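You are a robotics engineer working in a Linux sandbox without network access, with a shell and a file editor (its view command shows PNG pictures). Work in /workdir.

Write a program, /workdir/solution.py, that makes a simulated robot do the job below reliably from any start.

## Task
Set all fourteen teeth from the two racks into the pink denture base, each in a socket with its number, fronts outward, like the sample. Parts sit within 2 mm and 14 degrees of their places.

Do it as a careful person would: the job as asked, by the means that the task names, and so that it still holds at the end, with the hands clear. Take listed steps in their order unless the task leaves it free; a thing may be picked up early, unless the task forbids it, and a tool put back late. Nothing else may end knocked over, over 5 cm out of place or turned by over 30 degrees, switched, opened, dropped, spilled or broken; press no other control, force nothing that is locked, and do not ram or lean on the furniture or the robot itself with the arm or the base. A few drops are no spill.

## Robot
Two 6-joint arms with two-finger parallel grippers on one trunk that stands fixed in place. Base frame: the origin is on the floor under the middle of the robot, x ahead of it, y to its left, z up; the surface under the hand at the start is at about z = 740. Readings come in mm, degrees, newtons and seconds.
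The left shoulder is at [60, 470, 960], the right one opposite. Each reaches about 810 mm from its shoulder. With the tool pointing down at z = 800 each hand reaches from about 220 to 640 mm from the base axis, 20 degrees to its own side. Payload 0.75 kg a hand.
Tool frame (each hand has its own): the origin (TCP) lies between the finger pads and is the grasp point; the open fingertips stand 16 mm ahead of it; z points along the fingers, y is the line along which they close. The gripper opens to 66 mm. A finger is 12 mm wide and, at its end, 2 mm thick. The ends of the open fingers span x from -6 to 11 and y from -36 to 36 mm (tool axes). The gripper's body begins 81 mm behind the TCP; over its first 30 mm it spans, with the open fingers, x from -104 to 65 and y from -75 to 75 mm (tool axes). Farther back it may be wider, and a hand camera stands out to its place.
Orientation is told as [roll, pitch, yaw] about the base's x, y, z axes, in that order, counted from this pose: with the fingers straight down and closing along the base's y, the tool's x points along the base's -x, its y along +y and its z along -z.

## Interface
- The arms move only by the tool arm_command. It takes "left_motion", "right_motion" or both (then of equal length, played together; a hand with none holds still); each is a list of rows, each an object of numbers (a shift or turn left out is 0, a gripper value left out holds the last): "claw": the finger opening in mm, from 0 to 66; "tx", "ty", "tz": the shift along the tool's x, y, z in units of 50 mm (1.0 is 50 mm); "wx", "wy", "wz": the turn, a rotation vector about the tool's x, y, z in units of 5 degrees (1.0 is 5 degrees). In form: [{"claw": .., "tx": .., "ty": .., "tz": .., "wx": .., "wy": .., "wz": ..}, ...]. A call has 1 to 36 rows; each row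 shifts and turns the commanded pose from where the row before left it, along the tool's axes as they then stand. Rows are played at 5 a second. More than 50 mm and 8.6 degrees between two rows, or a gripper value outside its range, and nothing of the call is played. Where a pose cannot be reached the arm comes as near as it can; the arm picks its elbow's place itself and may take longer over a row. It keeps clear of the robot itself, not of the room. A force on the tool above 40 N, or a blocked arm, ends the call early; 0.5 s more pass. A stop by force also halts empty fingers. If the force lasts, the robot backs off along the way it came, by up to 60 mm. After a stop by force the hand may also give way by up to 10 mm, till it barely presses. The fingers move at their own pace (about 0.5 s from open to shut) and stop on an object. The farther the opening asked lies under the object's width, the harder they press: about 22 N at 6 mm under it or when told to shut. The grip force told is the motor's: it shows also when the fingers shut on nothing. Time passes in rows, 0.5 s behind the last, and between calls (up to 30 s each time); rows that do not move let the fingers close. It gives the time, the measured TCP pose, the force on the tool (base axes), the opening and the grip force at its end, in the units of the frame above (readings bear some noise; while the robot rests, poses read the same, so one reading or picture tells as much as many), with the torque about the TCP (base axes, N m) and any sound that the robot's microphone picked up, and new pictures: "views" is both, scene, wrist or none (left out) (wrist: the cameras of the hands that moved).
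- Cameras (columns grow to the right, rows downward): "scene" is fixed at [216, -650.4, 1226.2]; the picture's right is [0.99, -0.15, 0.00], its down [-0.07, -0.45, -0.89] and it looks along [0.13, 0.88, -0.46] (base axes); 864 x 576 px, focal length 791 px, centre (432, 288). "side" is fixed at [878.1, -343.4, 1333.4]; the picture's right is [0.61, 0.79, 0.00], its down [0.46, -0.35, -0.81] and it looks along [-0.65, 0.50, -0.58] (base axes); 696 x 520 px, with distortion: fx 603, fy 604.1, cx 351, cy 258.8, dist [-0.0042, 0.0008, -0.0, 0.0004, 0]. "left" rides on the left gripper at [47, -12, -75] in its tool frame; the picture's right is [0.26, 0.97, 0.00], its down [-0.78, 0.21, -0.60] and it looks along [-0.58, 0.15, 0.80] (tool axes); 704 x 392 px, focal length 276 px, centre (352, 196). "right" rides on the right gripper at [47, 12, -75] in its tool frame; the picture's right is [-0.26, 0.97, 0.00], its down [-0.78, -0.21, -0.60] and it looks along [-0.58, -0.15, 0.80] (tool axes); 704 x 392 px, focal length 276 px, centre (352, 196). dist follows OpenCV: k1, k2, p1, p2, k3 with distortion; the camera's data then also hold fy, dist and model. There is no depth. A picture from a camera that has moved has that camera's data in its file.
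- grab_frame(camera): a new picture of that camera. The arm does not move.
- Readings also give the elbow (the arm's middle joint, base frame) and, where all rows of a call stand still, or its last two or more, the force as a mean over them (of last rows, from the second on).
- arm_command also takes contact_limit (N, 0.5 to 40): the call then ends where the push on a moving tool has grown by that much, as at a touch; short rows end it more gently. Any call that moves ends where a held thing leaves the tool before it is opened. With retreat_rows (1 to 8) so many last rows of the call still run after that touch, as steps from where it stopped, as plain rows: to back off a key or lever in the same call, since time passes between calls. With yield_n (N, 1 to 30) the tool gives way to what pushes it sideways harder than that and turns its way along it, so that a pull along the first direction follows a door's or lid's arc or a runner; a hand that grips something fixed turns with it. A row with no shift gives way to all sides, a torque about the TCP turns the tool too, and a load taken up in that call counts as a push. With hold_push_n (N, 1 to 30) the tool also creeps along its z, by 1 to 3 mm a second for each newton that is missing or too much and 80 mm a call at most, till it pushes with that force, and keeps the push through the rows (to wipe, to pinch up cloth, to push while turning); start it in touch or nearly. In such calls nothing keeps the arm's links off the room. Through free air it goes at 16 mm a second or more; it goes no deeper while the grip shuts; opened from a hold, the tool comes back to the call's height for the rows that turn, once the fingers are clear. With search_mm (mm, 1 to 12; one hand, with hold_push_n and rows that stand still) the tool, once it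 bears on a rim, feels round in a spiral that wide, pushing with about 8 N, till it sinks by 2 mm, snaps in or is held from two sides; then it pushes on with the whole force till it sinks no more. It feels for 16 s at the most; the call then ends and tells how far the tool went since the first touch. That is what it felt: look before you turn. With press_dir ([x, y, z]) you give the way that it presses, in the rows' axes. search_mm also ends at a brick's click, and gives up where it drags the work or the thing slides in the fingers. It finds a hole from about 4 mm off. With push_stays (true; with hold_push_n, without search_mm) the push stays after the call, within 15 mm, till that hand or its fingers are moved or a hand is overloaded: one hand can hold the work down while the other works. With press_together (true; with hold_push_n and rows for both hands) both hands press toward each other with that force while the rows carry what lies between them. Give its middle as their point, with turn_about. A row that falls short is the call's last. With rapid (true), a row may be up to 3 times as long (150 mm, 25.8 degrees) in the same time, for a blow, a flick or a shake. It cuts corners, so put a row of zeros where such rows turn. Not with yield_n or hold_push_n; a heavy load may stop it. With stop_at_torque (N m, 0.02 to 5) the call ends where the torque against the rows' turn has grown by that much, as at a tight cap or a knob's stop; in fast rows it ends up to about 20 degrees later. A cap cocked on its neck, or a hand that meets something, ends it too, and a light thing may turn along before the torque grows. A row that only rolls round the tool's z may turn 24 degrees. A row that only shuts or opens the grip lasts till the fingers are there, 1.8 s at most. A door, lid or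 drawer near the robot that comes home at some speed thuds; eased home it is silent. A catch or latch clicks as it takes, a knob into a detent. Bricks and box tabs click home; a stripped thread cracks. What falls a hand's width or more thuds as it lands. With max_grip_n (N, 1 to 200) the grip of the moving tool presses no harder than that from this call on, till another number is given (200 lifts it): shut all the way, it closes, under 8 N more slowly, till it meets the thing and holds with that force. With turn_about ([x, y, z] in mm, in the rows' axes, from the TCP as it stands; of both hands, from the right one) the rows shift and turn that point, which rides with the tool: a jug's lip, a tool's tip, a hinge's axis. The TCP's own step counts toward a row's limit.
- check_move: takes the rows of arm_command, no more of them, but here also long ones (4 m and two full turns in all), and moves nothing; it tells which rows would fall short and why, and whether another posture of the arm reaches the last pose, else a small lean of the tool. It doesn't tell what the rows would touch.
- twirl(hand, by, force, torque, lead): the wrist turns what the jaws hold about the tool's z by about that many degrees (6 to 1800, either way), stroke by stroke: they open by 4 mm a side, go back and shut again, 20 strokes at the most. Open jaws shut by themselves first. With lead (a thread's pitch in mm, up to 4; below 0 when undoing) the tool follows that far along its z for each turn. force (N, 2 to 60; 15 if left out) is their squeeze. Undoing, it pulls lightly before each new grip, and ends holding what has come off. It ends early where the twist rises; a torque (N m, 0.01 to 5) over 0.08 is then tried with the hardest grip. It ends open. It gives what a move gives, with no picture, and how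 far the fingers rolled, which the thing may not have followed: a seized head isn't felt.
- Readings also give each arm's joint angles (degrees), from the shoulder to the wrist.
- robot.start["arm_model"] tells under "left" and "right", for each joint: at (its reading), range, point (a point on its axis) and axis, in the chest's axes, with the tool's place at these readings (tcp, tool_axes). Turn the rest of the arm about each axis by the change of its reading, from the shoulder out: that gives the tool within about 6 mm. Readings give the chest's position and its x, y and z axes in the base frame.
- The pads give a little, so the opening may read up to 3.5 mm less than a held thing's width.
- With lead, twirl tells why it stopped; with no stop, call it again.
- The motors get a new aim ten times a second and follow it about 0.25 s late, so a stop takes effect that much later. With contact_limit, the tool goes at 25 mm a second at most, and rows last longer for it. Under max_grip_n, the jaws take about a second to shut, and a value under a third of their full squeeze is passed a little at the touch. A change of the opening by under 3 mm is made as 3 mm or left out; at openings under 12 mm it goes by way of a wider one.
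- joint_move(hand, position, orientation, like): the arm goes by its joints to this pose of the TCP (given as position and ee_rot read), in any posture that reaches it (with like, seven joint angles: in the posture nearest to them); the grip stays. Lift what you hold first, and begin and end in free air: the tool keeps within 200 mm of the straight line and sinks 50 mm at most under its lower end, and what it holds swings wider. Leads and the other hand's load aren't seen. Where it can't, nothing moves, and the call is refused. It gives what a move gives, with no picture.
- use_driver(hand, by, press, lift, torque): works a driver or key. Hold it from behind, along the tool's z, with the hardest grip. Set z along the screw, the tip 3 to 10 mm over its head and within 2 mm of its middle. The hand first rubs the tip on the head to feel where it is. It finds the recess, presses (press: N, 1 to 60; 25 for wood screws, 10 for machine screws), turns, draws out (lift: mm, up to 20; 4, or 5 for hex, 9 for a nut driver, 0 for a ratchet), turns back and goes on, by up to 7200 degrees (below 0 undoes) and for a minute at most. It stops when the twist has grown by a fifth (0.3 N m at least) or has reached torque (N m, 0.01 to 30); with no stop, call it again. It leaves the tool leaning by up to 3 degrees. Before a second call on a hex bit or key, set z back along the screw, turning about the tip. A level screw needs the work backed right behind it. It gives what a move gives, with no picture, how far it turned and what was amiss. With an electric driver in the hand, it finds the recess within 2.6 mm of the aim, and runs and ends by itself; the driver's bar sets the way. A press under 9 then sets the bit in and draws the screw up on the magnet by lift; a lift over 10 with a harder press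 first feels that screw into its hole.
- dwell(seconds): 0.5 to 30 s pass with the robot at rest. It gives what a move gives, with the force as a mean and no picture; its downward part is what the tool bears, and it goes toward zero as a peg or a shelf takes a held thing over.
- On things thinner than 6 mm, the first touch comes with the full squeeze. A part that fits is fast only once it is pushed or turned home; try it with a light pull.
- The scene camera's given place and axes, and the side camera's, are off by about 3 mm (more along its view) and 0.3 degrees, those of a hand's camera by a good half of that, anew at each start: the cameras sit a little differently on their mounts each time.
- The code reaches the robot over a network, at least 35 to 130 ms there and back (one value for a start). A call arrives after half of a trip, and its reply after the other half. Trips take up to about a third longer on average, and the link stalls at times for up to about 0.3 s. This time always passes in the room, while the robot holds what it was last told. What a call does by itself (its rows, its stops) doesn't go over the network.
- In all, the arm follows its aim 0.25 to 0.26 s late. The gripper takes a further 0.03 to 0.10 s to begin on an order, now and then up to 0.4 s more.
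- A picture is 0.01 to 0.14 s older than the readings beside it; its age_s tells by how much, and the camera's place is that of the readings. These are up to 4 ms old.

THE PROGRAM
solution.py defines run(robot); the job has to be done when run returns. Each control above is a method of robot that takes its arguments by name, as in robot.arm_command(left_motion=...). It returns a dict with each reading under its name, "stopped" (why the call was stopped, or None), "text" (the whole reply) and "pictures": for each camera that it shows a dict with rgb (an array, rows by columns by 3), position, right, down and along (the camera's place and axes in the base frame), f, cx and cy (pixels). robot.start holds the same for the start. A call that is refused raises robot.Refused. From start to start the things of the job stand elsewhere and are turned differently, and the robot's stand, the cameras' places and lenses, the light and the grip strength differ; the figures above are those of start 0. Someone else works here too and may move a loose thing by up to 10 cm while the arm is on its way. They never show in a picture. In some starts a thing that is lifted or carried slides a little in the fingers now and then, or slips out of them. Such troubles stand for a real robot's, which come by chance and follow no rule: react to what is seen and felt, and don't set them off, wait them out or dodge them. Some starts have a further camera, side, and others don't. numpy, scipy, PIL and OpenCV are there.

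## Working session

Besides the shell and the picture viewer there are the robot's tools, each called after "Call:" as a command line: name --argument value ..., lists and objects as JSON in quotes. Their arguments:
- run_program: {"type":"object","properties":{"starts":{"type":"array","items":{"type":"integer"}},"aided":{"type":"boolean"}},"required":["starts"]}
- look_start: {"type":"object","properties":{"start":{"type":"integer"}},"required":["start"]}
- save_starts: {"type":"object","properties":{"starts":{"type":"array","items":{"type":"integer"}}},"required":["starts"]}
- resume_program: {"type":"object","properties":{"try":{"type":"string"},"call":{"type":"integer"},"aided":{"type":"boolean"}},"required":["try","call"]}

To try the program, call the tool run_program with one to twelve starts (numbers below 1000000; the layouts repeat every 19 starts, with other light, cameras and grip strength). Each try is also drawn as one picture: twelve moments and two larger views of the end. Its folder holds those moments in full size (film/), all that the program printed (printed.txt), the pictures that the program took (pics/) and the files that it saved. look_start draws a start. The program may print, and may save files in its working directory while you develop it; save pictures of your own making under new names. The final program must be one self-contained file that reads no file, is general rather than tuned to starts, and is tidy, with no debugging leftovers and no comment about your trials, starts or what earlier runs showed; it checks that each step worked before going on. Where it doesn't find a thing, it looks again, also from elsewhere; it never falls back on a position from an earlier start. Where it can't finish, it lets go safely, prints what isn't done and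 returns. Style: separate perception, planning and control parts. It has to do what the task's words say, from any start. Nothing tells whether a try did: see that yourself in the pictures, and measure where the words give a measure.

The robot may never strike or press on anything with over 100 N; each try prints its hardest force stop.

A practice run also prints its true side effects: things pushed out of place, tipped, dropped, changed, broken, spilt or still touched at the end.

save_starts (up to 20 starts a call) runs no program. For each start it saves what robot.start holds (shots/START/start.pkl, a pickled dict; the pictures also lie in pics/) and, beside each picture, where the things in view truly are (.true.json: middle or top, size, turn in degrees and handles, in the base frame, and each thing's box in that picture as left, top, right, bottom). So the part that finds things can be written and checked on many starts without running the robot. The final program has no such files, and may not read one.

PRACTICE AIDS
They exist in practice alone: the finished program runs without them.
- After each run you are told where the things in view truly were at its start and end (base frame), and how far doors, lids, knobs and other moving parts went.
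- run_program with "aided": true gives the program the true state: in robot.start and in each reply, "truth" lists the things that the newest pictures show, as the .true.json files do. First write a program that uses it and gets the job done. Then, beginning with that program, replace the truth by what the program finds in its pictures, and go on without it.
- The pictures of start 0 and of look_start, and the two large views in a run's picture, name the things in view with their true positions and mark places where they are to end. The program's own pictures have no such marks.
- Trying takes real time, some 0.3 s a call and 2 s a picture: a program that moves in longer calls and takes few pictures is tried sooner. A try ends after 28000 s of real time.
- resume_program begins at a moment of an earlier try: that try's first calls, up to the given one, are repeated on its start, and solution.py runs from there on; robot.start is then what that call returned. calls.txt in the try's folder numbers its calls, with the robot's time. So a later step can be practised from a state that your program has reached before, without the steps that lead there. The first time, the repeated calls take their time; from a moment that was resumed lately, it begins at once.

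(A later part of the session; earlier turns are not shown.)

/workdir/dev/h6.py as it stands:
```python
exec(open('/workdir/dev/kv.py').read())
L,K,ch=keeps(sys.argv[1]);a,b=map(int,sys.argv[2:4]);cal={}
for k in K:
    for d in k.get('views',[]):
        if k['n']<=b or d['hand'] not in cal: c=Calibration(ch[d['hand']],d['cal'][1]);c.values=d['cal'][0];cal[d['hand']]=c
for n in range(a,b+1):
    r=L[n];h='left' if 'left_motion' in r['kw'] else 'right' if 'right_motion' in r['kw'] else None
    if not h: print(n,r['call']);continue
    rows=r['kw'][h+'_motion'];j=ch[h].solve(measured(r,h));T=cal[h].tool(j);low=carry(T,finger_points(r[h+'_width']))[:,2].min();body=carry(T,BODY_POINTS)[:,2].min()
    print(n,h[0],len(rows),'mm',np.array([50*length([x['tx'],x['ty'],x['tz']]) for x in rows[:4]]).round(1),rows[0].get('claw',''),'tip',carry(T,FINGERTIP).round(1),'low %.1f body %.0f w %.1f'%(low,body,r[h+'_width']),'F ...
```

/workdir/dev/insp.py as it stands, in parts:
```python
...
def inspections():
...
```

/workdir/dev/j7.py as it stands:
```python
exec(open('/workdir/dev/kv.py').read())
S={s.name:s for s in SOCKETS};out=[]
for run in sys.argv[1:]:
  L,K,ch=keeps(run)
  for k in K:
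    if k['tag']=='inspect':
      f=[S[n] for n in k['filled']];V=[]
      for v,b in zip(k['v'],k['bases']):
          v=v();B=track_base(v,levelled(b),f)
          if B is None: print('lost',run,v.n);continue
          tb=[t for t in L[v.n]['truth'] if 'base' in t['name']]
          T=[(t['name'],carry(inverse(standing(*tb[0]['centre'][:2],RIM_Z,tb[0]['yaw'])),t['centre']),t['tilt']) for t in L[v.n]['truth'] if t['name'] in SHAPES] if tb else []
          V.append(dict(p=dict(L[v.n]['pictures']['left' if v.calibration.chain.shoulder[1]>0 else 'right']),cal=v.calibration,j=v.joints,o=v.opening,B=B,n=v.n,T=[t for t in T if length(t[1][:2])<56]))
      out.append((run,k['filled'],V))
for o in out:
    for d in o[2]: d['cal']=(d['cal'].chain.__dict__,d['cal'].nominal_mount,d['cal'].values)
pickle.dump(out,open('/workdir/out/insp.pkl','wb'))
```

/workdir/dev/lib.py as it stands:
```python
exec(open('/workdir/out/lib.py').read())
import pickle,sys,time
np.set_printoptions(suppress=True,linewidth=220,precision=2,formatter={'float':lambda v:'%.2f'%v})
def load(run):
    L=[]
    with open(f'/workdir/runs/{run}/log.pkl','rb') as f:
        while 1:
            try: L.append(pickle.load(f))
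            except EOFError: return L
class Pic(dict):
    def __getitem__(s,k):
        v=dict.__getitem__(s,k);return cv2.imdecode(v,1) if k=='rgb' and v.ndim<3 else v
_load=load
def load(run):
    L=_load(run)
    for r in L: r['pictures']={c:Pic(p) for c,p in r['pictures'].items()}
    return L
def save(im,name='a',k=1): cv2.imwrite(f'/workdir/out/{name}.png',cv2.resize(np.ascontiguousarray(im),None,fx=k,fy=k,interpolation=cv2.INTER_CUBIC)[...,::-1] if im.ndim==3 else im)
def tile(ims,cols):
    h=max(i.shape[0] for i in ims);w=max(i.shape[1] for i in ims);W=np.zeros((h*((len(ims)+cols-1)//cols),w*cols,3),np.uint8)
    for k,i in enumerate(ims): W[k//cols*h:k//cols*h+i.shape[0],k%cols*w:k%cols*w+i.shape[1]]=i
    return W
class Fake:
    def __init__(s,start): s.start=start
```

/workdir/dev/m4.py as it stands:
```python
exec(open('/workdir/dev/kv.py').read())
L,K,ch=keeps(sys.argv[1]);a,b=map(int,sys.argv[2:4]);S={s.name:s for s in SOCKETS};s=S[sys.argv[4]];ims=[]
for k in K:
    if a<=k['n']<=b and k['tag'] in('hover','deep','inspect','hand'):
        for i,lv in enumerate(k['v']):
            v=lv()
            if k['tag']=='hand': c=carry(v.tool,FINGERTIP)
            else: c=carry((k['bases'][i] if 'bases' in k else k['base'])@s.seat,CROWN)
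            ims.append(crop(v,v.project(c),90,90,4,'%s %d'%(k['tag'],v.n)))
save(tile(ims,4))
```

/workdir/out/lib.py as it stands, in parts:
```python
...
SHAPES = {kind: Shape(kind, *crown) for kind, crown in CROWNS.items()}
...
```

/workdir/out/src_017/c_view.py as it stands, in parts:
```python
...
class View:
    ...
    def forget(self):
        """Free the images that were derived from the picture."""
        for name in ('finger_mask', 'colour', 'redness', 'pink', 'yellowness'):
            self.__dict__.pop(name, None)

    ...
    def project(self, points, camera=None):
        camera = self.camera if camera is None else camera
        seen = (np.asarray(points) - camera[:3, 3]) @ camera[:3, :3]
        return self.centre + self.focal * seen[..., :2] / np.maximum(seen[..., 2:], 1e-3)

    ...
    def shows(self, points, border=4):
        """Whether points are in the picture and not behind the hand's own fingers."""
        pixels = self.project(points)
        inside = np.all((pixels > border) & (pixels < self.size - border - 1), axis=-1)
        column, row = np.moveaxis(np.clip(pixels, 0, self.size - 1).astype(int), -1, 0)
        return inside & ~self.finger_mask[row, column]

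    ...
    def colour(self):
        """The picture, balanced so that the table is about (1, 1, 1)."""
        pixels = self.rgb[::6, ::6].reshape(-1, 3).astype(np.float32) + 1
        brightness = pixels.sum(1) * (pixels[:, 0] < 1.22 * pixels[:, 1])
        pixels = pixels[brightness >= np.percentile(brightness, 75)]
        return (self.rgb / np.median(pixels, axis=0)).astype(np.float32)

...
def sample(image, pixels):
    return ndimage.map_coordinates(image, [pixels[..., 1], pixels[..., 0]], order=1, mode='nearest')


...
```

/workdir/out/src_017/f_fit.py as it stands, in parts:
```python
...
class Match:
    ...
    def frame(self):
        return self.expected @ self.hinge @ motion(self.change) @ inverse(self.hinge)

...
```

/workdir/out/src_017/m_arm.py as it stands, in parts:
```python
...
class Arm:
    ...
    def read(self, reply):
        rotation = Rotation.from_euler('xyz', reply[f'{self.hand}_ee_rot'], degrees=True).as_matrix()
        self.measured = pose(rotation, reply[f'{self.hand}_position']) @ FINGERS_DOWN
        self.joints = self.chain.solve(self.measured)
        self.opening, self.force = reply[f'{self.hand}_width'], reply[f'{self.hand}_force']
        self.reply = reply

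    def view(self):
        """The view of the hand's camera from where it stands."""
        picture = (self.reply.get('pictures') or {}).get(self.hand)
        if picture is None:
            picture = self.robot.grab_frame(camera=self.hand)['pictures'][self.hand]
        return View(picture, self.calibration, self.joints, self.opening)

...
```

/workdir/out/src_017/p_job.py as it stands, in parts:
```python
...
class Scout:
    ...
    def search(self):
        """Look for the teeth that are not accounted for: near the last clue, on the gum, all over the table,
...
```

```bash
cd /workdir; export OMP_NUM_THREADS=1; awk '{n=substr($1,2)+0; if ((n>=394 && n<=420)||(n>=644&&n<=662)) print}' runs/017_start23/out.txt | cut -c1-150; python3 dev/h6.py 017_start23 412 419; python3 dev/h6.py 017_start23 656 662;  python3 dev/m4.py 017_start23 402 422 "3 left"; cp out/a.png out/b.png; python3 dev/m4.py 017_start23 652 660 "3 right"; python3 -c "
import cv2,numpy as np
a=cv2.imread('out/b.png');b=cv2.imread('out/a.png');w=max(a.shape[1],b.shape[1]);f=lambda x:np.pad(x,((0,0),(0,w-x.shape[1]),(0,0)));cv2.imwrite('out/a.png',np.vstack([f(a),f(b)]))"
```

```text
#395 t790 confirm u 0.08 [1.3 -1.4 0.0 0.0 0.0 -4.2]
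#400 t797 settled [0.1 -0.6 0.2]
#401 t797 confirm u 0.08 [0.9 1.4 0.0 0.0 0.0 -3.7]
#402 t798 gripped 5.2 5.6 5.7
#403 t800 in hand u 0.05 [0.4 -0.5 -0.5 -2.0 1.0 5.4] tip [0.7 0.5 -0.3] w 5.2 tilt 6 | TRUE canine d[-10.5 10.0 -0.3] yaw -136 tilt 6
#404 t802 in hand u 0.06 [0.1 -0.0 -0.2 -1.1 0.6 -0.2] tip [0.2 0.1 -0.2] w 5.2 tilt 19 | TRUE canine d[-8.5 13.3 0.6] yaw -136 tilt 17
#404 t802 sight 0.91 0.32 [-0.8 0.2 0.0 0.0 0.0 -0.1]
#404 t802 free 0.08
#406 t806 sight 0.90 0.28 [0.8 -0.3 0.0 0.0 0.0 -1.1]
#412 t814   sink 8.9 8.9 F-1.1
#413 t815   sink 4.8 2.9 F3.2
#414 t816   sink 2.6 -0.1 F3.8
#415 t817   sink 1.1 -2.7 F3.3
#416 t818   sink 0.4 -3.9 F2.6
#416 t818 sunk [0.3 0.6 4.4] -> [0.3 0.4 -4.1] room 4.0 4.0 5.2 aim [0.0 0.0 0.0]
#416 t818 letting go [0.3 0.4 -4.1]
#420 t822 sight 0.84 0.27 [0.1 -0.1 0.0 0.0 0.0 0.3]
#645 t1229 confirm u 0.06 [-1.2 -1.7 -0.0 0.0 0.0 -0.4]
#651 t1237 settled [-0.0 0.3 0.7]
#652 t1237 confirm u 0.09 [-0.2 -0.2 -0.0 0.0 0.0 1.7]
#653 t1238 gripped 5.2 5.7 5.7
#654 t1240 in hand u 0.05 [-0.0 -0.1 0.1 0.1 0.2 -0.5] tip [-0.0 -0.2 0.0] w 5.2 tilt 1 | TRUE canine d[-10.2 11.4 -0.2] yaw 81 tilt 2
#655 t1242 slid? u 0.13 0.13 [0.5 0.2 0.4 3.2 -7.0 -4.0]
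#655 t1242 in hand u 0.13 [0.2 0.1 0.5 3.6 -1.3 -3.3] tip [-0.2 -0.7 0.7] w 5.2 tilt 43 | TRUE canine d[-7.8 11.5 -2.4] yaw 22 tilt 44
#655 t1242 sight 0.93 0.21 [-0.5 0.9 0.0 -0.0 -0.0 -0.1]
#655 t1242 free 0.00
#657 t1248 sight 0.89 0.24 [-0.8 0.2 0.0 -0.0 -0.0 0.1]
#661 STOP stopped in row 3 (left hand): the held thing left the tool; the commanded pose is now the measured one []
#661 t1253 TROUBLE the left arm stopped: stopped in row 3 (left hand): the held thing left the tool; the commanded pose is now the measured one
412 r 3 mm [2.00 0.00 1.90]  tip [464.70 7.60 818.20] low 815.4 body 860 w 5.2 F [-3.00 -4.00 -1.00] 
413 r 2 mm [21.60 0.00]  tip [464.80 7.90 814.10] low 811.3 body 856 w 5.2 F [3.00 2.00 3.00] 
414 r 2 mm [3.00 0.00]  tip [464.30 7.00 811.90] low 809.1 body 854 w 5.2 F [-4.00 -6.00 4.00] 
415 r 2 mm [2.70 0.00]  tip [464.50 7.30 810.40] low 807.6 body 852 w 5.2 F [-6.00 -7.00 3.00] 
416 r 2 mm [1.20 0.00]  tip [464.70 7.40 809.70] low 806.9 body 852 w 5.2 F [2.00 3.00 3.00] 
417 grab_frame
418 r 2 mm [20.20 0.00] 9.2 tip [463.10 8.10 808.10] low 805.1 body 850 w 8.8 F [2.00 4.00 -1.00] 
419 r 6 mm [23.00 6.60 6.60 6.60]  tip [463.40 9.20 835.50] low 832.5 body 877 w 8.4 F [6.00 9.00 1.00] 
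656 l 8 mm [14.00 14.80 19.00 25.30]  tip [470.80 -27.10 840.00] low 836.3 body 862 w 4.9 F [-0.00 2.00 -2.00] 
657 l 4 mm [14.10 5.50 0.00 9.80]  tip [472.30 -27.90 832.50] low 828.8 body 854 w 4.9 F [2.00 1.00 -1.00] 
658 l 3 mm [13.40 0.00 12.80]  tip [471.80 -27.10 831.70] low 828.0 body 853 w 4.9 F [3.00 -6.00 -1.00] 
659 l 6 mm [10.70 3.00 3.00 3.00]  tip [472.10 -29.00 821.00] low 817.3 body 843 w 4.9 F [-2.00 5.00 -1.00] 
660 l 3 mm [3.00 0.00 2.70]  tip [473.00 -27.70 820.80] low 817.2 body 843 w 4.9 F [-2.00 5.00 -1.00] 
661 l 3 mm [2.70 0.00 2.70]  tip [471.50 -29.70 821.30] low 817.9 body 843 w 0.0 F [1.00 0.00 -2.00] the commanded pose i
662 l 2 mm [21.60 0.00] 8.0 tip [472.60 -30.20 823.20] low 819.4 body 845 w 8.0 F [-0.00 -1.00 -4.00] 
```

View /workdir/out/a.png

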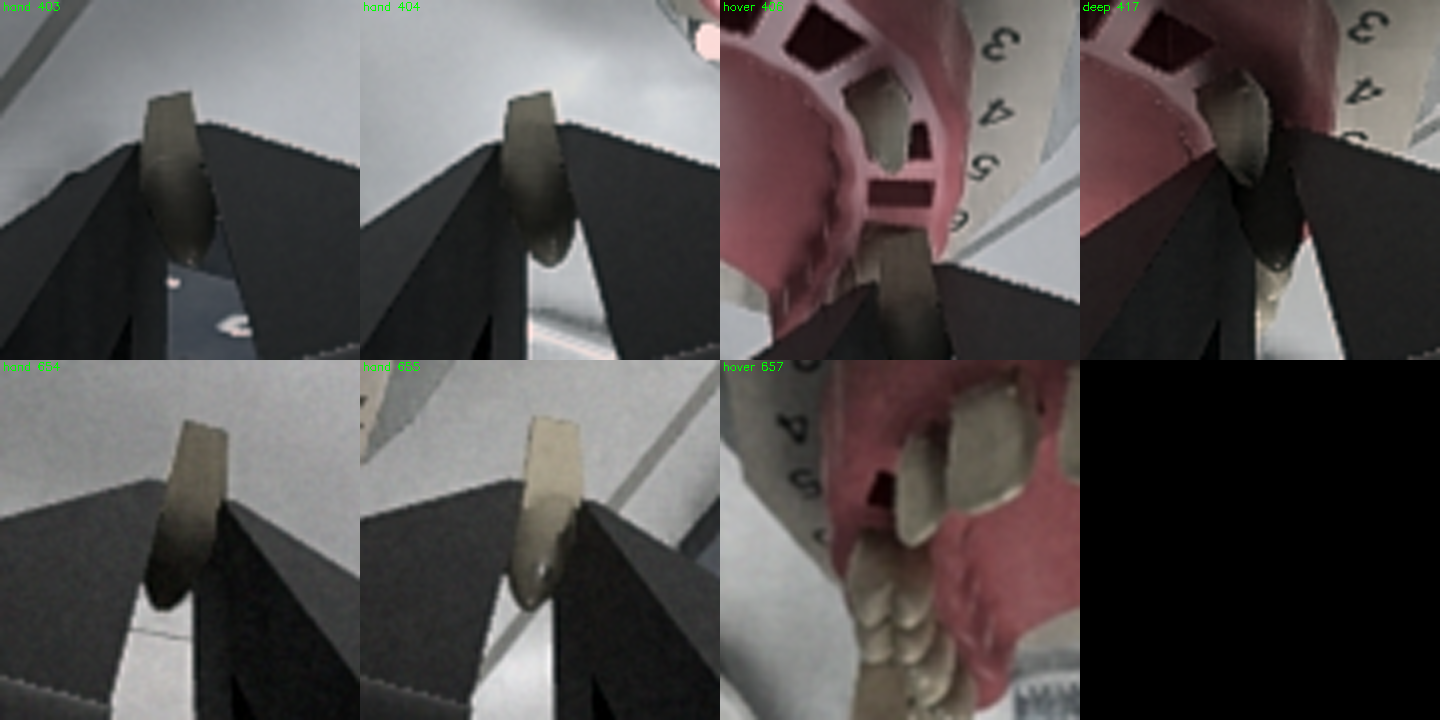

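```bash
cd /workdir; cat > dev/p2.py <<'E'
import re,sys,collections,numpy as np
T=collections.defaultdict(list)
for run in sys.argv[1:]:
    txt=open(f'runs/{run}/out.txt').read()
    for part in txt.split(' ----- ')[1:]:
        head=part.split('\n')[0];kind=head.split(' [')[0];z=float(head.split(']')[0].split()[-1]);lean=float(re.search(r'lean (-?\d+)',head)[1])
        if z<746.5 or z>752 or 'gripped' not in part or 'pinched' in part: continue
        g=re.search(r'gripped ([\d.]+) ([\d.]+)',part);ws=[float(x) for x in re.findall(r'\] w ([\d.]+) tilt',part)]+[float(x) for x in re.findall(r'room [-\d.]+ [-\d.]+ ([\d.]+)',part)]
        ch=[np.array(x.split(),float) for x in re.findall(r'in hand u [\d.]+ \[([^\]]*)\]',part)]
        if not ch: continue
        body=part.split('letting go')[0].split('put down')[0]
        lost='left the tool' in body or 'left the fingers' in body
        sunk=len(re.findall(' sunk ',part));seat='letting go' in part
        gone=seat and ('search' in part or 'UNSEATED' in part or 'STRAY' in part)
        T[kind,'rolling' in head].append((float(g[1])-float(g[2]),ws[0]-min(ws),np.linalg.norm(ch[0][3:5]),np.linalg.norm(ch[1][3:5]) if len(ch)>1 else 0,lost,sunk>0,sunk>1,gone))
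        if (lost or gone): print(run,head[:110],'lost' if lost else 'gone',ws)
for k,v in sorted(T.items()):
    v=np.array(v,float);print(k,len(v),'dw %.2f'%v[:,0].mean(),'shrink>0.15: %d'%(v[:,1]>.15).sum(),'tilt1 %.1f/%.1f tilt2 %.1f/%.1f'%(np.median(v[:,2]),np.percentile(v[:,2],90),np.median(v[:,3]),np.percentile(v[:,3],90)),'lost %d tried %d multi %d gone %d'%tuple(v[:,4:].sum(0)))
E
python3 dev/p2.py $(ls runs | grep '^01[1-7]' | grep -v '_start[0-9][0-9][0-9][0-9]') | cut -c1-200
```

```text
014_start10 central incisor [524.7 154.2 748.4] for 1 left left lean 8 skew 0 rolling w 5.5 gone [4.8, 4.8, 4.8]
014_start11 premolar [436.1 -28.1 747.7] for 4 left left lean 22 skew 0  w 8.2 gone [6.9, 6.9, 6.9]
014_start11 premolar [374.2 84.0 747.2] for 4 right left lean 22 skew 0  w 8.2 gone [6.9, 6.9, 6.9]
014_start3 premolar [623.7 68.1 747.8] for 4 right left lean 39 skew 0  w 8.2 gone [6.8, 6.8, 6.8]
014_start3 central incisor [418.0 129.6 748.3] for 1 right left lean 8 skew 0 rolling w 5.5 gone [4.5, 4.5, 4.5]
014_start9 molar [434.8 42.8 747.7] for 6 left left lean 34 skew 0  w 9.8 gone [8.0, 8.0, 8.0]
015_start12 premolar [608.4 -34.6 747.8] for 5 right right lean 39 skew 30  w 8.1 gone [6.4, 6.4, 6.4]
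015_start12 lateral incisor [607.6 -156.8 748.2] for 2 left right lean 34 skew 0 rolling w 5.9 gone [4.5, 4.5, 4.5, 4.5]
016_start12 molar [380.6 193.7 747.8] for 6 left left lean 15 skew 0  w 9.0 gone [7.4, 7.4, 7.0]
016_start12 premolar [607.5 -34.5 747.8] for 5 left right lean 39 skew 30  w 8.1 gone [6.4, 6.4, 6.4]
017_start21 premolar [485.8 40.2 747.8] for 5 left left lean 28 skew 15  w 8.3 gone [6.7, 6.7, 7.0]
017_start23 canine [417.4 88.6 748.8] for 3 left right lean 28 skew 0 rolling w 6.9 gone [5.2, 5.2, 5.2]
017_start23 canine [444.8 326.9 748.8] for 3 right left lean 44 skew 0 rolling w 6.9 lost [5.2, 5.2]
('canine', False) 21 dw -0.27 shrink>0.15: 1 tilt1 1.2/2.0 tilt2 0.0/1.2 lost 0 tried 6 multi 0 gone 0
('canine', True) 35 dw -0.25 shrink>0.15: 9 tilt1 1.6/4.9 tilt2 0.9/2.8 lost 1 tried 33 multi 3 gone 1
('central incisor', False) 25 dw -0.41 shrink>0.15: 6 tilt1 2.2/4.6 tilt2 1.0/4.0 lost 0 tried 19 multi 1 gone 0
('central incisor', True) 23 dw 0.43 shrink>0.15: 1 tilt1 2.2/4.0 tilt2 0.9/2.1 lost 0 tried 19 multi 2 gone 2
('lateral incisor', False) 27 dw -0.36 shrink>0.15: 3 tilt1 1.2/2.2 tilt2 0.4/1.4 lost 0 tried 19 multi 0 gone 0
('lateral incisor', True) 21 dw 0.02 shrink>0.15: 0 tilt1 1.0/3.6 tilt2 0.5/1.4 lost 0 tried 17 multi 1 gone 1
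('molar', False) 78 dw -0.15 shrink>0.15: 8 tilt1 1.6/3.5 tilt2 0.9/2.9 lost 0 tried 73 multi 5 gone 2
('premolar', False) 88 dw -0.16 shrink>0.15: 12 tilt1 1.3/3.9 tilt2 0.9/2.4 lost 0 tried 83 multi 11 gone 6
```

```bash
cd /workdir; export OMP_NUM_THREADS=1; cat > dev/p3.py <<'E'
exec(open('/workdir/dev/lib.py').read())
for k in('canine','central incisor','lateral incisor','premolar'):
    s=SHAPES[k].surface;print(k)
    for z in np.arange(7,17,1.):
        p=s[abs(s[:,2]-z)<.25]
        if len(p): print('  z%.0f y %.1f..%.1f (%.1f)  x %.1f'%(z,p[:,1].min(),p[:,1].max(),np.ptp(p[:,1]),np.ptp(p[:,0])))
E
python3 dev/p3.py | paste - - - - - - - - - - - | tr '\t' '\n' | head -24; grep -h -A8 -- '----- canine.*rolling' runs/01[1-7]*/out.txt | grep -- '-----\|settled\|gripped' | sed -E 's/^#[0-9]+ t[0-9]+ //; s/----- canine \[[^]]*\] for . [a-z]* //' | paste -s | sed -E 's/\t(left|right) /\n\1 /g' | cut -c1-130
```

```text
canine
  z7 y -2.8..2.8 (5.6)  x 4.9
  z8 y -3.0..2.9 (5.9)  x 5.3
  z9 y -3.4..3.0 (6.5)  x 6.1
  z10 y -3.7..3.1 (6.7)  x 6.4
  z11 y -3.8..2.9 (6.7)  x 6.6
  z12 y -3.8..2.1 (5.9)  x 6.5
  z13 y -3.8..1.6 (5.4)  x 6.3
  z14 y -3.6..1.3 (5.0)  x 6.1
  z15 y -3.4..1.1 (4.5)  x 5.6
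  z16 y -3.1..0.8 (3.9)  x 4.8
central incisor
  z7 y -2.6..2.5 (5.1)  x 5.6
  z8 y -2.9..2.5 (5.4)  x 5.9
  z9 y -3.0..2.5 (5.5)  x 6.1
  z10 y -3.0..1.9 (4.9)  x 6.4
  z11 y -3.0..1.4 (4.4)  x 6.8
  z12 y -2.9..0.9 (3.9)  x 7.0
  z13 y -2.9..0.6 (3.4)  x 7.1
  z14 y -2.7..0.4 (3.1)  x 7.0
  z15 y -2.4..0.1 (2.5)  x 6.7
  z16 y -2.1..-0.4 (1.7)  x 5.7
lateral incisor
  z7 y -2.5..2.2 (4.6)  x 4.1
left lean 28 skew 0 rolling w 6.9	settled [0.5 0.5]
right lean 34 skew 0 rolling w 6.9
right lean 34 skew 0 rolling w 6.9
left lean 8 skew 0 rolling w 6.9	settled [0.4 0.2]
right lean 34 skew 0 rolling w 6.9	settled [0.5 -0.2 -0.3]
right lean 15 skew 0 rolling w 6.9	settled [-0.1 0.1 0.3]
left lean 8 skew 0 rolling w 6.9	settled [-0.4 -0.5 -0.0]
left lean 39 skew 15 rolling w 6.9	settled [0.3 -0.0 -0.4]
left lean 8 skew 0 rolling w 6.9	settled [0.3 0.3 0.1]
left lean 8 skew 0 rolling w 6.9	settled [0.5 0.3 0.1]	gripped 5.3 5.7 5.7
right lean 8 skew 0 rolling w 6.9	settled [0.1 0.2 -0.7]	gripped 5.3 5.6 5.7
left lean 15 skew 0 rolling w 6.9	settled [0.1 0.1 -0.4]	gripped 5.2 5.7 5.7
left lean 15 skew 0 rolling w 6.9	settled [-0.2 -0.0 0.4]	gripped 5.5 5.7 5.7
left lean 8 skew 0 rolling w 6.9	settled [0.5 -0.3 -0.2]	gripped 5.7 5.7 5.7
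left lean 22 skew 0 rolling w 6.9	settled [-0.3 0.4 0.6]	gripped 5.5 5.6 5.7
left lean 15 skew 0 rolling w 6.9	settled [-0.6 0.1 -0.7]	gripped 5.4 5.6 5.7
right lean 28 skew 0 rolling w 6.9	settled [0.5 -0.1 -0.2]	gripped 5.2 5.6 5.7
left lean 22 skew 0 rolling w 6.9	settled [0.2 -0.1 0.5]	gripped 5.6 5.6 5.7
right lean 8 skew 0 rolling w 6.9	settled [0.6 -0.0 0.0]	gripped 5.3 5.7 5.7
left lean 8 skew 0 rolling w 6.9	settled [-0.2 0.3 0.0]	gripped 5.3 5.7 5.7
right lean 34 skew 0 rolling w 6.9	settled [-0.1 0.0 0.3]	gripped 5.4 5.7 5.7
left lean 8 skew 0 rolling w 6.9	settled [-0.3 -0.3 0.5]	gripped 5.1 5.6 5.7
left lean 8 skew 0 rolling w 6.9	settled [-0.1 -0.4 -0.1]	gripped 5.3 5.7 5.7
left lean 34 skew 0 rolling w 6.9	settled [-0.3 -0.0 -0.7]	gripped 5.5 5.7 5.7
left lean 39 skew 0 rolling w 6.9	settled [0.4 -0.1 0.7]	gripped 5.5 5.6 5.7
right lean 22 skew 0 rolling w 6.9	settled [-0.4 0.4 -0.3]	gripped 5.5 5.7 5.7
right lean 39 skew 5 rolling w 6.9	settled [0.3 1.0 1.5]	gripped 5.2 5.6 5.7
right lean 34 skew 0 rolling w 6.9	settled [0.5 -0.2 0.2]	gripped 5.2 5.6 5.7
left lean 22 skew 0 rolling w 6.9	settled [-0.5 0.1 -0.6]	gripped 5.2 5.7 5.7
right lean 34 skew 0 rolling w 6.9	settled [0.5 0.1 -0.1]	gripped 5.4 5.7 5.7
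right lean 28 skew 0 rolling w 6.9	settled [1.0 0.7 1.0]	gripped 5.4 5.6 5.7
left lean 15 skew 0 rolling w 6.9	settled [0.1 0.2 -0.7]	gripped 5.5 5.7 5.7
left lean -46 skew 12 rolling w 7.0	settled [-0.3 -0.5 0.5]	gripped 5.5 5.7 5.8
left lean 8 skew 0 rolling w 6.9	settled [0.1 -0.3 -0.2]	gripped 5.2 5.7 5.7
left lean 8 skew 0 rolling w 6.9	settled [0.1 0.0 0.4]	gripped 5.5 5.7 5.7
left lean 39 skew 0 rolling w 6.9	settled [-0.1 0.1 -0.4]	gripped 5.5 5.7 5.7
left lean 39 skew 15 rolling w 6.9	settled [-0.4 0.2 0.4]	gripped 5.5 5.7 5.7
right lean 15 skew 0 rolling w 6.9	settled [-0.3 -0.1 -0.2]	gripped 5.6 5.6 5.7
left lean 8 skew 0 rolling w 6.9	settled [0.1 0.4 0.3]	gripped 5.9 5.7 5.7
left lean 39 skew 0 rolling w 6.9	settled [-0.1 -0.3 -0.3]	gripped 5.2 5.7 5.7
left lean 8 skew 0 rolling w 6.9	settled [0.3 -0.1 -0.2]	gripped 5.5 5.7 5.7
left lean 15 skew 0 rolling w 6.9	settled [0.0 0.0 -0.3]	gripped 5.5 5.7 5.7
left lean 22 skew 0 rolling w 6.9	settled [0.1 -0.0 -0.5]	gripped 5.9 5.7 5.7
right lean 15 skew 0 rolling w 6.9	settled [-0.0 0.6 0.3]	gripped 5.6 5.7 5.7
right lean 28 skew 0 rolling w 6.9	settled [0.1 -0.6 0.2]	gripped 5.2 5.6 5.7
right lean 22 skew 0 rolling w 6.9	settled [-0.2 0.0 0.4]	gripped 5.2 5.6 5.7
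left lean 44 skew 0 rolling w 6.9	settled [-0.0 0.3 0.7]	gripped 5.2 5.7 5.7
right lean 80 skew 11 rolling w 7.0	settled [0.2 0.1 1.4]	gripped 6.3 5.7 5.8
right lean 45 skew 10 rolling w 6.9	settled [1.1 0.7 2.8]	gripped 6.3 5.6 5.7
left lean 34 skew 0 rolling w 6.9	settled [0.0 0.5 0.6]	gripped 5.2 5.7 5.7
right lean 39 skew 0 rolling w 6.9	settled [-0.1 -0.4 0.2]	gripped 5.6 5.6 5.7
right lean 8 skew 0 rolling w 6.9	settled [1.0 1.5 2.3]
right lean 15 skew 0  w 6.5	settled [0.2 -0.1 0.5]
left lean 8 skew 0 rolling w 6.9	settled [0.2 -0.4 0.1]	gripped 5.6 5.6 5.7
left lean 8 skew 0 rolling w 6.9	settled [-0.1 0.0 0.7]	gripped 5.5 5.7 5.7
left lean 8 skew 0 rolling w 6.9	settled [-0.1 -0.3 0.6]	gripped 5.5 5.6 5.7
```

```bash
cd /workdir; W=165 dev/sm.sh 017_start20 187 235 | grep 'examined\|nothing\|search\|-----' | head -12; cat src/n_survey.py; cat src/e_spot.py
```

```text
#187 examined premolar [405.1 240.1 752.3] yaw 3 tilt 84 3 u 0.78 lead 1.05 dz 3.3 | premola d[87.9 -34.1 -4.3] yaw 95 tilt 0
#203 examined premolar [597.0 360.3 748.1] yaw 75 tilt 0 3 u 0.12 lead 2.22 dz 0.7 | premola d[-1.0 -0.3 -0.1] yaw -107 tilt 0
#203 ----- lateral [486.3 -163.6 748.2] for 2 right right lean 44 skew 0  w 5.4
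# ======================================================================================
# Control: looking round and calibrating
# ======================================================================================

# Ways to face a place from many sides: distance, lean, side lean and spin of the hand.
STATIONS = ((70, 0, 0, 0), (50, 0, 0, -75), (45, 0, 22, -150), (45, 24, 0, -95),
            (40, 20, -20, -10), (45, 0, -24, 80), (50, 0, 0, 155), (45, 26, 18, 60))


def survey(arm, twist=0):
    """Views of the part of the table that an arm reaches; a twist of the hand gives other ones."""
    views, inward = [], -np.sign(arm.chain.shoulder[1])
    for azimuth, radius, lean, spin in ((14, 370, 0, 20), (12, 540, 0, -30), (26, 600, 14, 25), (32, 450, 0, -50),
                                        (45, 350, -8, 10), (56, 480, 0, -25), (44, 590, 10, 0)):
        tool = (shift(*arm.chain.shoulder[:2], TABLE_Z + 150) @ turn('z', inward * azimuth) @ shift(radius, 0, 0)
                @ turn('y', 180 - lean) @ turn('z', inward * (spin + twist)))
        views.append(arm.look_from(arm.calibration.solve(tool)))
    return views


def look_over(arm, place):
    """Views of the table all round a place."""
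    stations = (face(arm, np.r_[place[:2], TABLE_Z], 135, 0, 0, spin) for spin in (0, -110, 110, 55))
    return [arm.look_from(joints) for joints in stations if joints is not None]


def circle_base(arm, near):
    """Look at the base from many sides: the matched rims and the base's pose in each view."""
    sightings, place, failures = [], np.r_[near[:2], RIM_Z], 0
    for distance, lean, side_lean, spin in STATIONS:
        joints = face(arm, place, distance if sightings else 70, lean, side_lean, spin)
        if joints is not None and (sightings or failures < 3):
            view = arm.look_from(joints)
            base, agreement = sight_base(view, place, 90)
            note('circle', arm.hand, '%.2f' % agreement, None if base is None else base[:3, 3])  #DEV
            if agreement > 0.4:
                sightings.append((rim_edges(view, base, 1.5), base))
                place = np.r_[base[:2, 3], base[2, 3] if len(sightings) > 1 else max(base[2, 3], RIM_Z)]
            else:
                failures += 1
                place = place if sightings or base is None else np.r_[base[:2, 3], RIM_Z]
            view.forget()
    arm.park()
    return sightings


def find_base(arms, views):
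    """Let the arms circle each pink thing until one proves to be the base; its sightings."""
    places, tried = [], []
    for view in views:
        places += pink_places(view)
        view.forget()
    for place in sorted(places, key=lambda place: abs(place[1])):
        if all(gap(place, other) > 60 for other in tried):
            tried.append(place)
            nearer, further = sorted(arms, key=lambda arm: gap(arm.chain.shoulder, place))
            sightings = circle_base(nearer, place)
            if sightings:
                return sightings + circle_base(further, sightings[0][1][:3, 3])
    raise Trouble('the pink base was not found')


def calibrate_on_teeth(evidence, sightings):
    """Add to the evidence the ivory spots on which most of some (view, pixels) agree."""
    for radius in (10, 6, 4):
        for view, _ in sightings:
            view.relocate()
        marks, votes, chances, spots = gather_spots(sightings, radius)
        sure = (votes >= 3) & (votes > 0.5 * chances)
        numbers = np.cumsum(sure) - 1
        evidence.marks, evidence.levels = marks[sure], [(SPOT_Z, 1.0)] * sure.sum()
        evidence.spots = [(view, numbers[which[sure[which]]], pixels[sure[which]]) for view, which, pixels in spots]
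        evidence.calibrate()


def tie_in(arm, evidence, sightings):
    """Calibrate an arm that cannot reach the base on the teeth that the other arm has seen; its further sightings."""
    calibrate_on_teeth(evidence, [(view, pixels) for view, pixels in sightings if view.calibration is not arm.calibration])
    shoulder, others = arm.chain.shoulder, evidence.spots
    toward = np.mean(sorted(evidence.marks, key=partial(gap, shoulder))[:4], axis=0) - shoulder
    place = np.r_[shoulder[:2] + unit(toward[:2]) * min(length(toward[:2]), 540), RIM_Z]
    stations = (face(arm, place, *station) for station in STATIONS)
    further = [(view, ivory_spots(view)) for view in (arm.look_from(joints) for joints in stations if joints is not None)]
    arm.park()
    own = [(view, pixels) for view, pixels in sightings + further if view.calibration is arm.calibration]
    for reach in (50, 25, 12):
        for view, _ in own:
            view.relocate()
        evidence.spots = others + [(view, *pair_spots(view, pixels, evidence.marks, reach)) for view, pixels in own]
        note('tied', reach, [len(which) for _, which, _ in evidence.spots[len(others):]], len(evidence.marks))  #DEV
        evidence.calibrate()
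    return further


def look_round(arms):
    """Calibrate both arms.  Returns the evidence for that, and the ivory spots in all views."""
    evidence, views = Evidence(), []
    for arm in arms:
        own = survey(arm)
        arm.park()
        for reach in (14, 5, 2):
            fingers = [finger_edges(view, reach) for view in own[1:5]]
            Evidence(fingers).calibrate()
        for view in own:
            view.forget()
        evidence.fingers += fingers
        views += own
    for view in views:
        view.relocate()
    sightings = find_base(arms, views)
    evidence.rims = [edges for edges, _ in sightings]
    evidence.base = levelled(sightings[0][1])
    evidence.calibrate()
    seen = [(view, ivory_spots(view)) for view in views + [edges.view for edges in evidence.rims]]
    counts = Counter(edges.view.calibration for edges in evidence.rims)
    further = min(arms, key=lambda arm: counts[arm.calibration])
    if counts[further.calibration] < 3:
        seen += tie_in(further, evidence, seen)
    calibrate_on_teeth(evidence, seen)
    misfits = [np.median(np.abs(edges.errors(inverse(evidence.base) @ edges.view.camera))) for edges in evidence.rims]
    note('rims', np.array(misfits) * 10, 'marks', len(evidence.marks))  #DEV
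    if np.percentile(misfits, 80) > 2:
        raise Trouble('the views of the base do not agree')
    return evidence, seen


# ======================================================================================
# Perception: spotting teeth
# ======================================================================================

SPOT_Z = TABLE_Z + 10.2     # the middle of a standing tooth


def ivory_spots(view):
    """The pixels at the middles of small ivory things on the table."""
    level = np.clip(view.yellowness * 300 + 128, 0, 255).astype(np.uint8)
    excess = view.yellowness - (cv2.medianBlur(level, 61) - 128.0) / 300
    red, green, _ = np.moveaxis(cv2.GaussianBlur(view.colour, (0, 0), 0.8), -1, 0)
    ivory = (excess > 0.06) & (green > 0.17) & (red > 0.95 * green) & (red < 1.25 * green)
    near_pink = cv2.dilate(cv2.erode(view.pink.astype(np.uint8), np.ones((2, 2))), np.ones((19, 19))) > 0
    spots = []
    for centre, area in zip(*blobs(ivory, 8)):
        place = view.on_level(centre, SPOT_Z)
        distance = length(place - view.camera[:3, 3])
        solid = view.scale_at(place) ** 3 * distance / view.focal
        if (distance < view.focal * 1.4 and 18 < area / solid < 230 and view.shows(place, 8)
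                and not near_pink[int(centre[1]), int(centre[0])]):
            spots.append(centre)
    view.forget()
    return np.reshape(spots, (-1, 2))


def spots_near(sightings, place, within):
    """Of some (view, pixels), the views that show a spot within some millimetres of a place, each with the nearest."""
    distances = [length(pixels - view.project(place)) / view.scale_at(place) for view, pixels in sightings]
    return {view: pixels[own.argmin()] for (view, pixels), own in zip(sightings, distances)
            if own.min(initial=np.inf) < within}


def locate_spot(sightings, place):
    """Where the rays of some (view, pixels) meet in a spot near a place, and the views that show it; if two do."""
    for within in (14, 8, 5):
        spots = spots_near(sightings, place, within)
        if len(spots) < 2:
            return None, []
        rays = [view.rays(pixel) for view, pixel in spots.items()]
        across = [np.eye(3) - np.outer(ray, ray) for ray in rays]
        place = np.linalg.solve(sum(across) + 0.002 * np.eye(3),
                                sum(own @ view.camera[:3, 3] for own, view in zip(across, spots)) + 0.002 * place)
    return place, list(spots)


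def pair_spots(view, pixels, marks, reach):
    """Pair a view's spots with marks by the shift, within reach, that suits most of them: the marks' indices and pixels."""
    places = view.on_level(pixels, SPOT_Z)
    shifts = np.vstack([np.zeros(3), (marks - places[:, None])[gap(marks, places[:, None]) < reach]])
    distances = gap((places + shifts[:, None])[:, :, None], marks)
    best = distances[np.exp(-(distances.min(2) / 6) ** 2).sum(1).argmax()]
    paired = best.min(1) < 8
    paired &= paired.sum() >= 3
    return best.argmin(1)[paired], pixels[paired]


def chances_to_see(sightings, places):
    return sum(view.shows(places, 8) & (length(places - view.camera[:3, 3]) < view.focal * 1.2) for view, _ in sightings)


def gather_spots(sightings, radius):
    """Group the spots of several views by their places on the table.

    sightings is a list of (view, pixels).  Returns the groups' places, how many views saw each
    and how many could have, and the (view, group indices, pixels) of each view.
    """
    places = np.vstack([view.on_level(pixels, SPOT_Z) for view, pixels in sightings])
    owner, marks = np.repeat(range(len(sightings)), [len(pixels) for _, pixels in sightings]), []
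    group, close = np.full(len(places), -1), gap(places[:, None], places) < radius
    while (support := (close & (group < 0)).sum(1) * (group < 0)).any():
        members = close[support.argmax()] & (group < 0)
        group[members] = len(marks)
        marks.append(np.median(places[members], axis=0))
    marks = np.reshape(marks, (-1, 3))
    votes = np.array([len(set(owner[group == index])) for index in range(len(marks))])
    return marks, votes, chances_to_see(sightings, marks), [(view, group[owner == index], pixels)
                                                            for index, (view, pixels) in enumerate(sightings)]
```

```bash
cd /workdir; export OMP_NUM_THREADS=1; cat dev/insp.py; ls -la out/insp.pkl; cp out/insp.pkl out/insp_old.pkl; time python3 dev/j7.py 017_start31 017_start21 017_start23 017_start20 017_start33 017_start34 2>&1 | tail -3; ls -la out/insp.pkl; sed -n '/^def ivory_on_gum/,/^$/p' src/*.py; sed -n '/^class View/,/^class /p' src/c_view.py | head -120
```

```text
exec(open('/workdir/dev/kv.py').read())
S={s.name:s for s in SOCKETS}
def inspections():
    for run,fl,V in pickle.load(open('/workdir/out/insp.pkl','rb')):
        out=[]
        for d in V:
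            ch=Chain.__new__(Chain);ch.__dict__=d['cal'][0];c=Calibration(ch,d['cal'][1]);c.values=d['cal'][2];v=View(Pic(d['p']),c,d['j'],d['o']).from_frame(d['B']);v.n=d['n'];v.T=d['T'];out.append(v)
        if out:
            T=sum([v.T for v in out],[]);seated=[s for s in SOCKETS if any(gap(t[1],s.frame[:3,3])<2.2 and t[1][2]<RIM_Z*0+2.6 and t[2]<8 for t in T)]
            astray=[t for t in out[0].T if not any(gap(t[1],s.frame[:3,3])<2.2 and t[1][2]<2.6 and t[2]<8 for s in SOCKETS) and t[1][2]>-25]
            yield run,[S[n] for n in fl],out,seated,astray
-rw-r--r-- 1 agent agent 99214946 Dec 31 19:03 out/insp.pkl
-rw-r--r-- 1 agent agent 90600591 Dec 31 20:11 out/insp.pkl
def ivory_on_gum(view):
    """A mask of where a view, in the base's frame, shows ivory in place of the pink gum or palate."""
    gum = np.zeros(view.rgb.shape[:2], np.uint8)
    pads = GUM_LINE[:, None] + carry(turn('z', np.arange(0, 360, 45)), (GUM_WIDTH / 2 - 1, 0, -0.5))
    for part in [*np.hstack([pads[1:], pads[:-1]]), GUM_LINE[2:-2]]:
        cv2.fillConvexPoly(gum, cv2.convexHull(view.project(np.vstack([part, part - 5 * UP])).astype(np.int32)), 1)
    red, green, _ = np.moveaxis(view.colour, -1, 0) + 0.04
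    return (gum > view.finger_mask) & (view.yellowness - 0.2 * np.log(red / green) > 0.035) & (green > 0.2) & (red < 1.25 * green)

class View:
    """A picture and the pose of its camera.  A hand's view also knows the arm's state."""

    def __init__(self, picture, calibration=None, joints=None, opening=None):
        self.rgb = np.asarray(picture['rgb'])
        self.focal = picture['f']
        self.centre = np.array([picture['cx'], picture['cy']]) - 0.5
        self.size = np.array(self.rgb.shape[1::-1])
        self.calibration, self.joints, self.opening = calibration, joints, opening
        self.tool, self.camera = None, camera_pose(picture)
        self.relocate()

    def relocate(self):
        """Take up the calibration as it stands now."""
        if self.calibration:
            self.tool = self.calibration.tool(self.joints)
            self.camera = self.tool @ self.calibration.mount
            self.forget()

    def forget(self):
        """Free the images that were derived from the picture."""
        for name in ('finger_mask', 'colour', 'redness', 'pink', 'yellowness'):
            self.__dict__.pop(name, None)

    def from_frame(self, frame):
        """The same view with another frame for the world."""
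        view = copy(self)
        view.camera = inverse(frame) @ self.camera
        return view

    def project(self, points, camera=None):
        camera = self.camera if camera is None else camera
        seen = (np.asarray(points) - camera[:3, 3]) @ camera[:3, :3]
        return self.centre + self.focal * seen[..., :2] / np.maximum(seen[..., 2:], 1e-3)

    def rays(self, pixels):
        slopes = (np.asarray(pixels) - self.centre) / self.focal
        return unit(np.concatenate([slopes, np.ones_like(slopes[..., :1])], -1) @ self.camera[:3, :3].T)

    def on_level(self, pixels, z):
        """Where the rays of some pixels meet a level plane."""
        rays = self.rays(pixels)
        return self.camera[:3, 3] + rays * (z - self.camera[2, 3]) / np.minimum(rays[..., 2:], -1e-3)

    def scale_at(self, point):
        """Pixels for one millimetre at a point."""
        return self.focal / max((point - self.camera[:3, 3]) @ self.camera[:3, 2], 1.0)

    def shows(self, points, border=4):
        """Whether points are in the picture and not behind the hand's own fingers."""
        pixels = self.project(points)
        inside = np.all((pixels > border) & (pixels < self.size - border - 1), axis=-1)
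        column, row = np.moveaxis(np.clip(pixels, 0, self.size - 1).astype(int), -1, 0)
        return inside & ~self.finger_mask[row, column]

    @cached_property
    def finger_mask(self):
        mask = np.zeros(self.rgb.shape[:2], np.uint8)
        for side in (1, -1) if self.calibration else ():
            corners = finger_corners(self.opening, side)
            far_ends = corners[3:] + 1.9 * (corners[3:] - corners[:3])
            outline = self.project(np.vstack([corners, far_ends]), self.calibration.mount)
            cv2.fillConvexPoly(mask, cv2.convexHull(np.round(outline).astype(np.int32)), 1)
        return cv2.dilate(mask, np.ones((3, 3), np.uint8)) > 0

    @cached_property
    def colour(self):
        """The picture, balanced so that the table is about (1, 1, 1)."""
        pixels = self.rgb[::6, ::6].reshape(-1, 3).astype(np.float32) + 1
        brightness = pixels.sum(1) * (pixels[:, 0] < 1.22 * pixels[:, 1])
        pixels = pixels[brightness >= np.percentile(brightness, 75)]
        return (self.rgb / np.median(pixels, axis=0)).astype(np.float32)

    @cached_property
    def redness(self):
        smooth = cv2.GaussianBlur(self.colour, (0, 0), 0.6)
        return smooth[..., 0] - smooth[..., 1]

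    @cached_property
    def pink(self):
        red, green, blue = np.moveaxis(cv2.GaussianBlur(self.colour, (0, 0), 0.8) + 0.03, -1, 0)
        return (red > 1.3 * green) & (blue > 0.93 * green) & (red > 0.12)

    @cached_property
    def yellowness(self):
        smooth = cv2.GaussianBlur(self.colour, (0, 0), 0.8) + 0.04
        return np.log(smooth[..., 1] / smooth[..., 2])


def sample(image, pixels):
    return ndimage.map_coordinates(image, [pixels[..., 1], pixels[..., 0]], order=1, mode='nearest')


def morphed(operation, image, radius):
    disc = cv2.getStructuringElement(cv2.MORPH_ELLIPSE, (2 * radius + 1, 2 * radius + 1))
    return cv2.morphologyEx(image.astype(np.uint8) if image.dtype == bool else image, operation, disc)


grown, opened, closed = (partial(morphed, operation) for operation in (cv2.MORPH_DILATE, cv2.MORPH_OPEN, cv2.MORPH_CLOSE))


def find_edges(image, pixels, normals, reach, contrast):
    """The steepest rise of an image along each normal: where it is, and whether it is clear."""
    steps = np.arange(-reach - 1, reach + 1.01, 0.25)
    profiles = sample(image, pixels[:, None] + steps[:, None] * normals[:, None])
    rises, steps = profiles[:, 6:] - profiles[:, :-6], steps[3:-3]
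    best = np.clip(rises.argmax(1), 1, len(steps) - 2)
    before, peak, after = (rises[np.arange(len(best)), best + offset] for offset in (-1, 0, 1))
    place = steps[best] + 0.25 * np.clip((before - after) / (2 * (before - 2 * peak + after) - 1e-9), -1, 1)
    return pixels + place[:, None] * normals, (peak > contrast) & (best > 1) & (best < len(steps) - 2)


@dataclass
class Edges:
real	0m39.675s
user	0m38.604s
sys	0m0.940s
```

```bash
cd /workdir; export OMP_NUM_THREADS=1; python3 - <<'E'
import pickle,sys
sys.path.insert(0,'/workdir')
a=pickle.load(open('out/insp_old.pkl','rb'));b=pickle.load(open('out/insp.pkl','rb'));print(len(a),len(b),{x[0] for x in a});pickle.dump(a+b,open('out/insp.pkl','wb'))
E
cat > dev/p4.py <<'E'
exec(open('/workdir/dev/insp.py').read())
def hole(view,s,filled,grid=np.mgrid[-1:1.01:.25,-1:1.01:.25].reshape(2,-1).T):
    middle=s.frame[:3,3];u,v=grid.T[:,:,None]*0.72/2+.5
    pts=(s.rim[0]*(1-u)+s.rim[1]*u)*(1-v)+(s.rim[3]*(1-u)+s.rim[2]*u)*v
    px=view.project(pts[view.shows(pts)])
    if len(px)<20: return np.nan
    r,g=(sample(view.colour[...,i],px)+.02 for i in(0,1))
    return np.mean(r>1.6*g)
R=[]
for run,f,V,seated,astray in inspections():
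    for s in f:
        h=[hole(v,s,f) for v in V];R.append((run,V[0].n,s.name,s in seated,np.array(h)))
    for v in V: v.forget()
pickle.dump(R,open('out/p4.pkl','wb'))
A=np.concatenate([r[4] for r in R if r[3]]);print(len(A),np.nanpercentile(A,[50,90,99,99.9,100])*100)
for r in R:
    if not r[3] or np.nanmax(r[4])>.2: print(r[:4],(r[4]*100).round())
E
time python3 dev/p4.py 2>&1 | cut -c1-120 | head -70
```

```text
96 87 {'016_start3802', '015_start3', '015_start12', '016_start3', '016_start1906', '016_start12', '016_start1901'}
3535 [0.00 23.46 56.79 79.01 90.12]
('016_start12', 136, '2 right', True) [0.00 32.00]
('016_start12', 216, '2 right', True) [0.00 43.00 0.00]
('016_start12', 216, '5 right', True) [0.00 28.00 0.00]
('016_start12', 286, '5 right', True) [0.00 25.00 0.00 0.00]
('016_start12', 314, '2 right', True) [0.00 0.00 28.00 0.00]
('016_start12', 352, '2 right', True) [0.00 0.00 36.00 0.00]
('016_start12', 352, '5 right', True) [0.00 1.00 23.00 0.00]
('016_start12', 382, '2 right', True) [23.00 4.00]
('016_start12', 382, '5 right', True) [38.00 43.00]
('016_start12', 382, '4 right', True) [21.00 43.00]
('016_start12', 418, '2 right', True) [25.00 7.00]
('016_start12', 418, '3 right', True) [6.00 38.00]
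('016_start12', 418, '5 right', True) [9.00 59.00]
('016_start12', 418, '4 right', True) [33.00 46.00]
('016_start12', 459, '2 right', True) [22.00 0.00 7.00 9.00 49.00]
('016_start12', 459, '5 right', True) [36.00 37.00 0.00 0.00 23.00]
('016_start12', 459, '4 right', True) [31.00 41.00 0.00 19.00 30.00]
('016_start12', 543, '5 right', True) [0.00 0.00 0.00 26.00 0.00]
('016_start12', 543, '4 right', True) [0.00 11.00 0.00 35.00 0.00]
('016_start12', 619, '5 left', True) [54.00 10.00 5.00]
('016_start12', 876, '5 left', True) [46.00 19.00]
('016_start12', 876, '2 right', True) [0.00 28.00]
('016_start12', 876, '3 left', True) [26.00 0.00]
('016_start3', 240, '4 left', True) [4.00 52.00]
('016_start3', 240, '5 right', True) [10.00 30.00]
('016_start3', 288, '5 right', True) [37.00 12.00]
('016_start3', 288, '5 left', True) [51.00 4.00]
('016_start3', 319, '1 left', True) [0.00 0.00 6.00 25.00]
('016_start3', 319, '4 left', True) [20.00 0.00 0.00 40.00]
('016_start3', 319, '5 right', True) [0.00 0.00 30.00 36.00]
('016_start3', 319, '5 left', True) [0.00 0.00 25.00 37.00]
('016_start3', 319, '2 left', True) [0.00 0.00 14.00 37.00]
('016_start3', 406, '5 right', True) [7.00 38.00]
('016_start3', 406, '5 left', True) [0.00 43.00]
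('016_start3', 445, '5 right', True) [38.00 14.00 17.00 0.00]
('016_start3', 472, '5 right', True) [2.00 21.00]
('016_start3', 588, '1 left', True) [35.00 5.00]
('016_start3', 588, '4 left', True) [57.00 0.00]
('016_start3', 588, '2 left', True) [30.00 0.00]
('016_start3', 588, '3 left', True) [35.00 0.00]
('016_start3', 743, '3 right', True) [26.00 1.00]
('016_start3', 829, '4 left', True) [0.00 10.00 2.00 22.00]
('016_start3', 829, '2 right', True) [0.00 0.00 46.00 19.00]
('016_start3', 829, '3 right', True) [0.00 0.00 42.00 1.00]
('016_start3', 829, '1 right', True) [0.00 0.00 22.00 31.00]
('016_start1901', 317, '2 right', True) [0.00 46.00]
('016_start1901', 339, '2 right', True) [15.00 30.00 0.00]
('016_start1901', 339, '2 left', True) [0.00 16.00 22.00]
('016_start1901', 376, '2 right', True) [21.00 0.00]
('016_start1901', 401, '2 right', True) [19.00 37.00 0.00 4.00]
('016_start1901', 401, '2 left', True) [25.00 0.00 0.00 1.00]
('016_start1901', 401, '3 left', True) [25.00 0.00 0.00 1.00]
('016_start1901', 401, '4 left', True) [41.00 10.00 0.00 20.00]
('016_start1901', 401, '1 right', True) [5.00 26.00 0.00 0.00]
('016_start1901', 451, '2 right', True) [0.00 10.00 31.00 0.00 12.00]
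('016_start1901', 451, '3 left', True) [6.00 22.00 0.00 0.00 0.00]
('016_start1901', 451, '4 left', True) [23.00 26.00 0.00 0.00 4.00]
('016_start1901', 451, '1 right', True) [0.00 25.00 16.00 0.00 0.00]
('016_start1901', 478, '2 right', True) [7.00 28.00 0.00 0.00 51.00]
('016_start1901', 478, '1 right', True) [16.00 7.00 0.00 1.00 32.00]
('016_start1901', 664, '2 right', True) [0.00 27.00]
('016_start1901', 664, '4 left', True) [26.00 26.00]
('016_start1901', 664, '5 left', True) [35.00 12.00]
('016_start1901', 696, '5 left', True) [0.00 25.00]
('016_start1901', 719, '2 right', True) [19.00 41.00 1.00 6.00]
('016_start1901', 719, '2 left', True) [21.00 0.00 0.00 12.00]
('016_start1901', 719, '3 left', True) [33.00 0.00 0.00 0.00]
('016_start1901', 719, '4 left', True) [20.00 0.00 0.00 22.00]
('016_start1901', 719, '1 right', True) [19.00 25.00 0.00 1.00]
real	0m5.954s
user	0m5.521s
sys	0m0.427s
```

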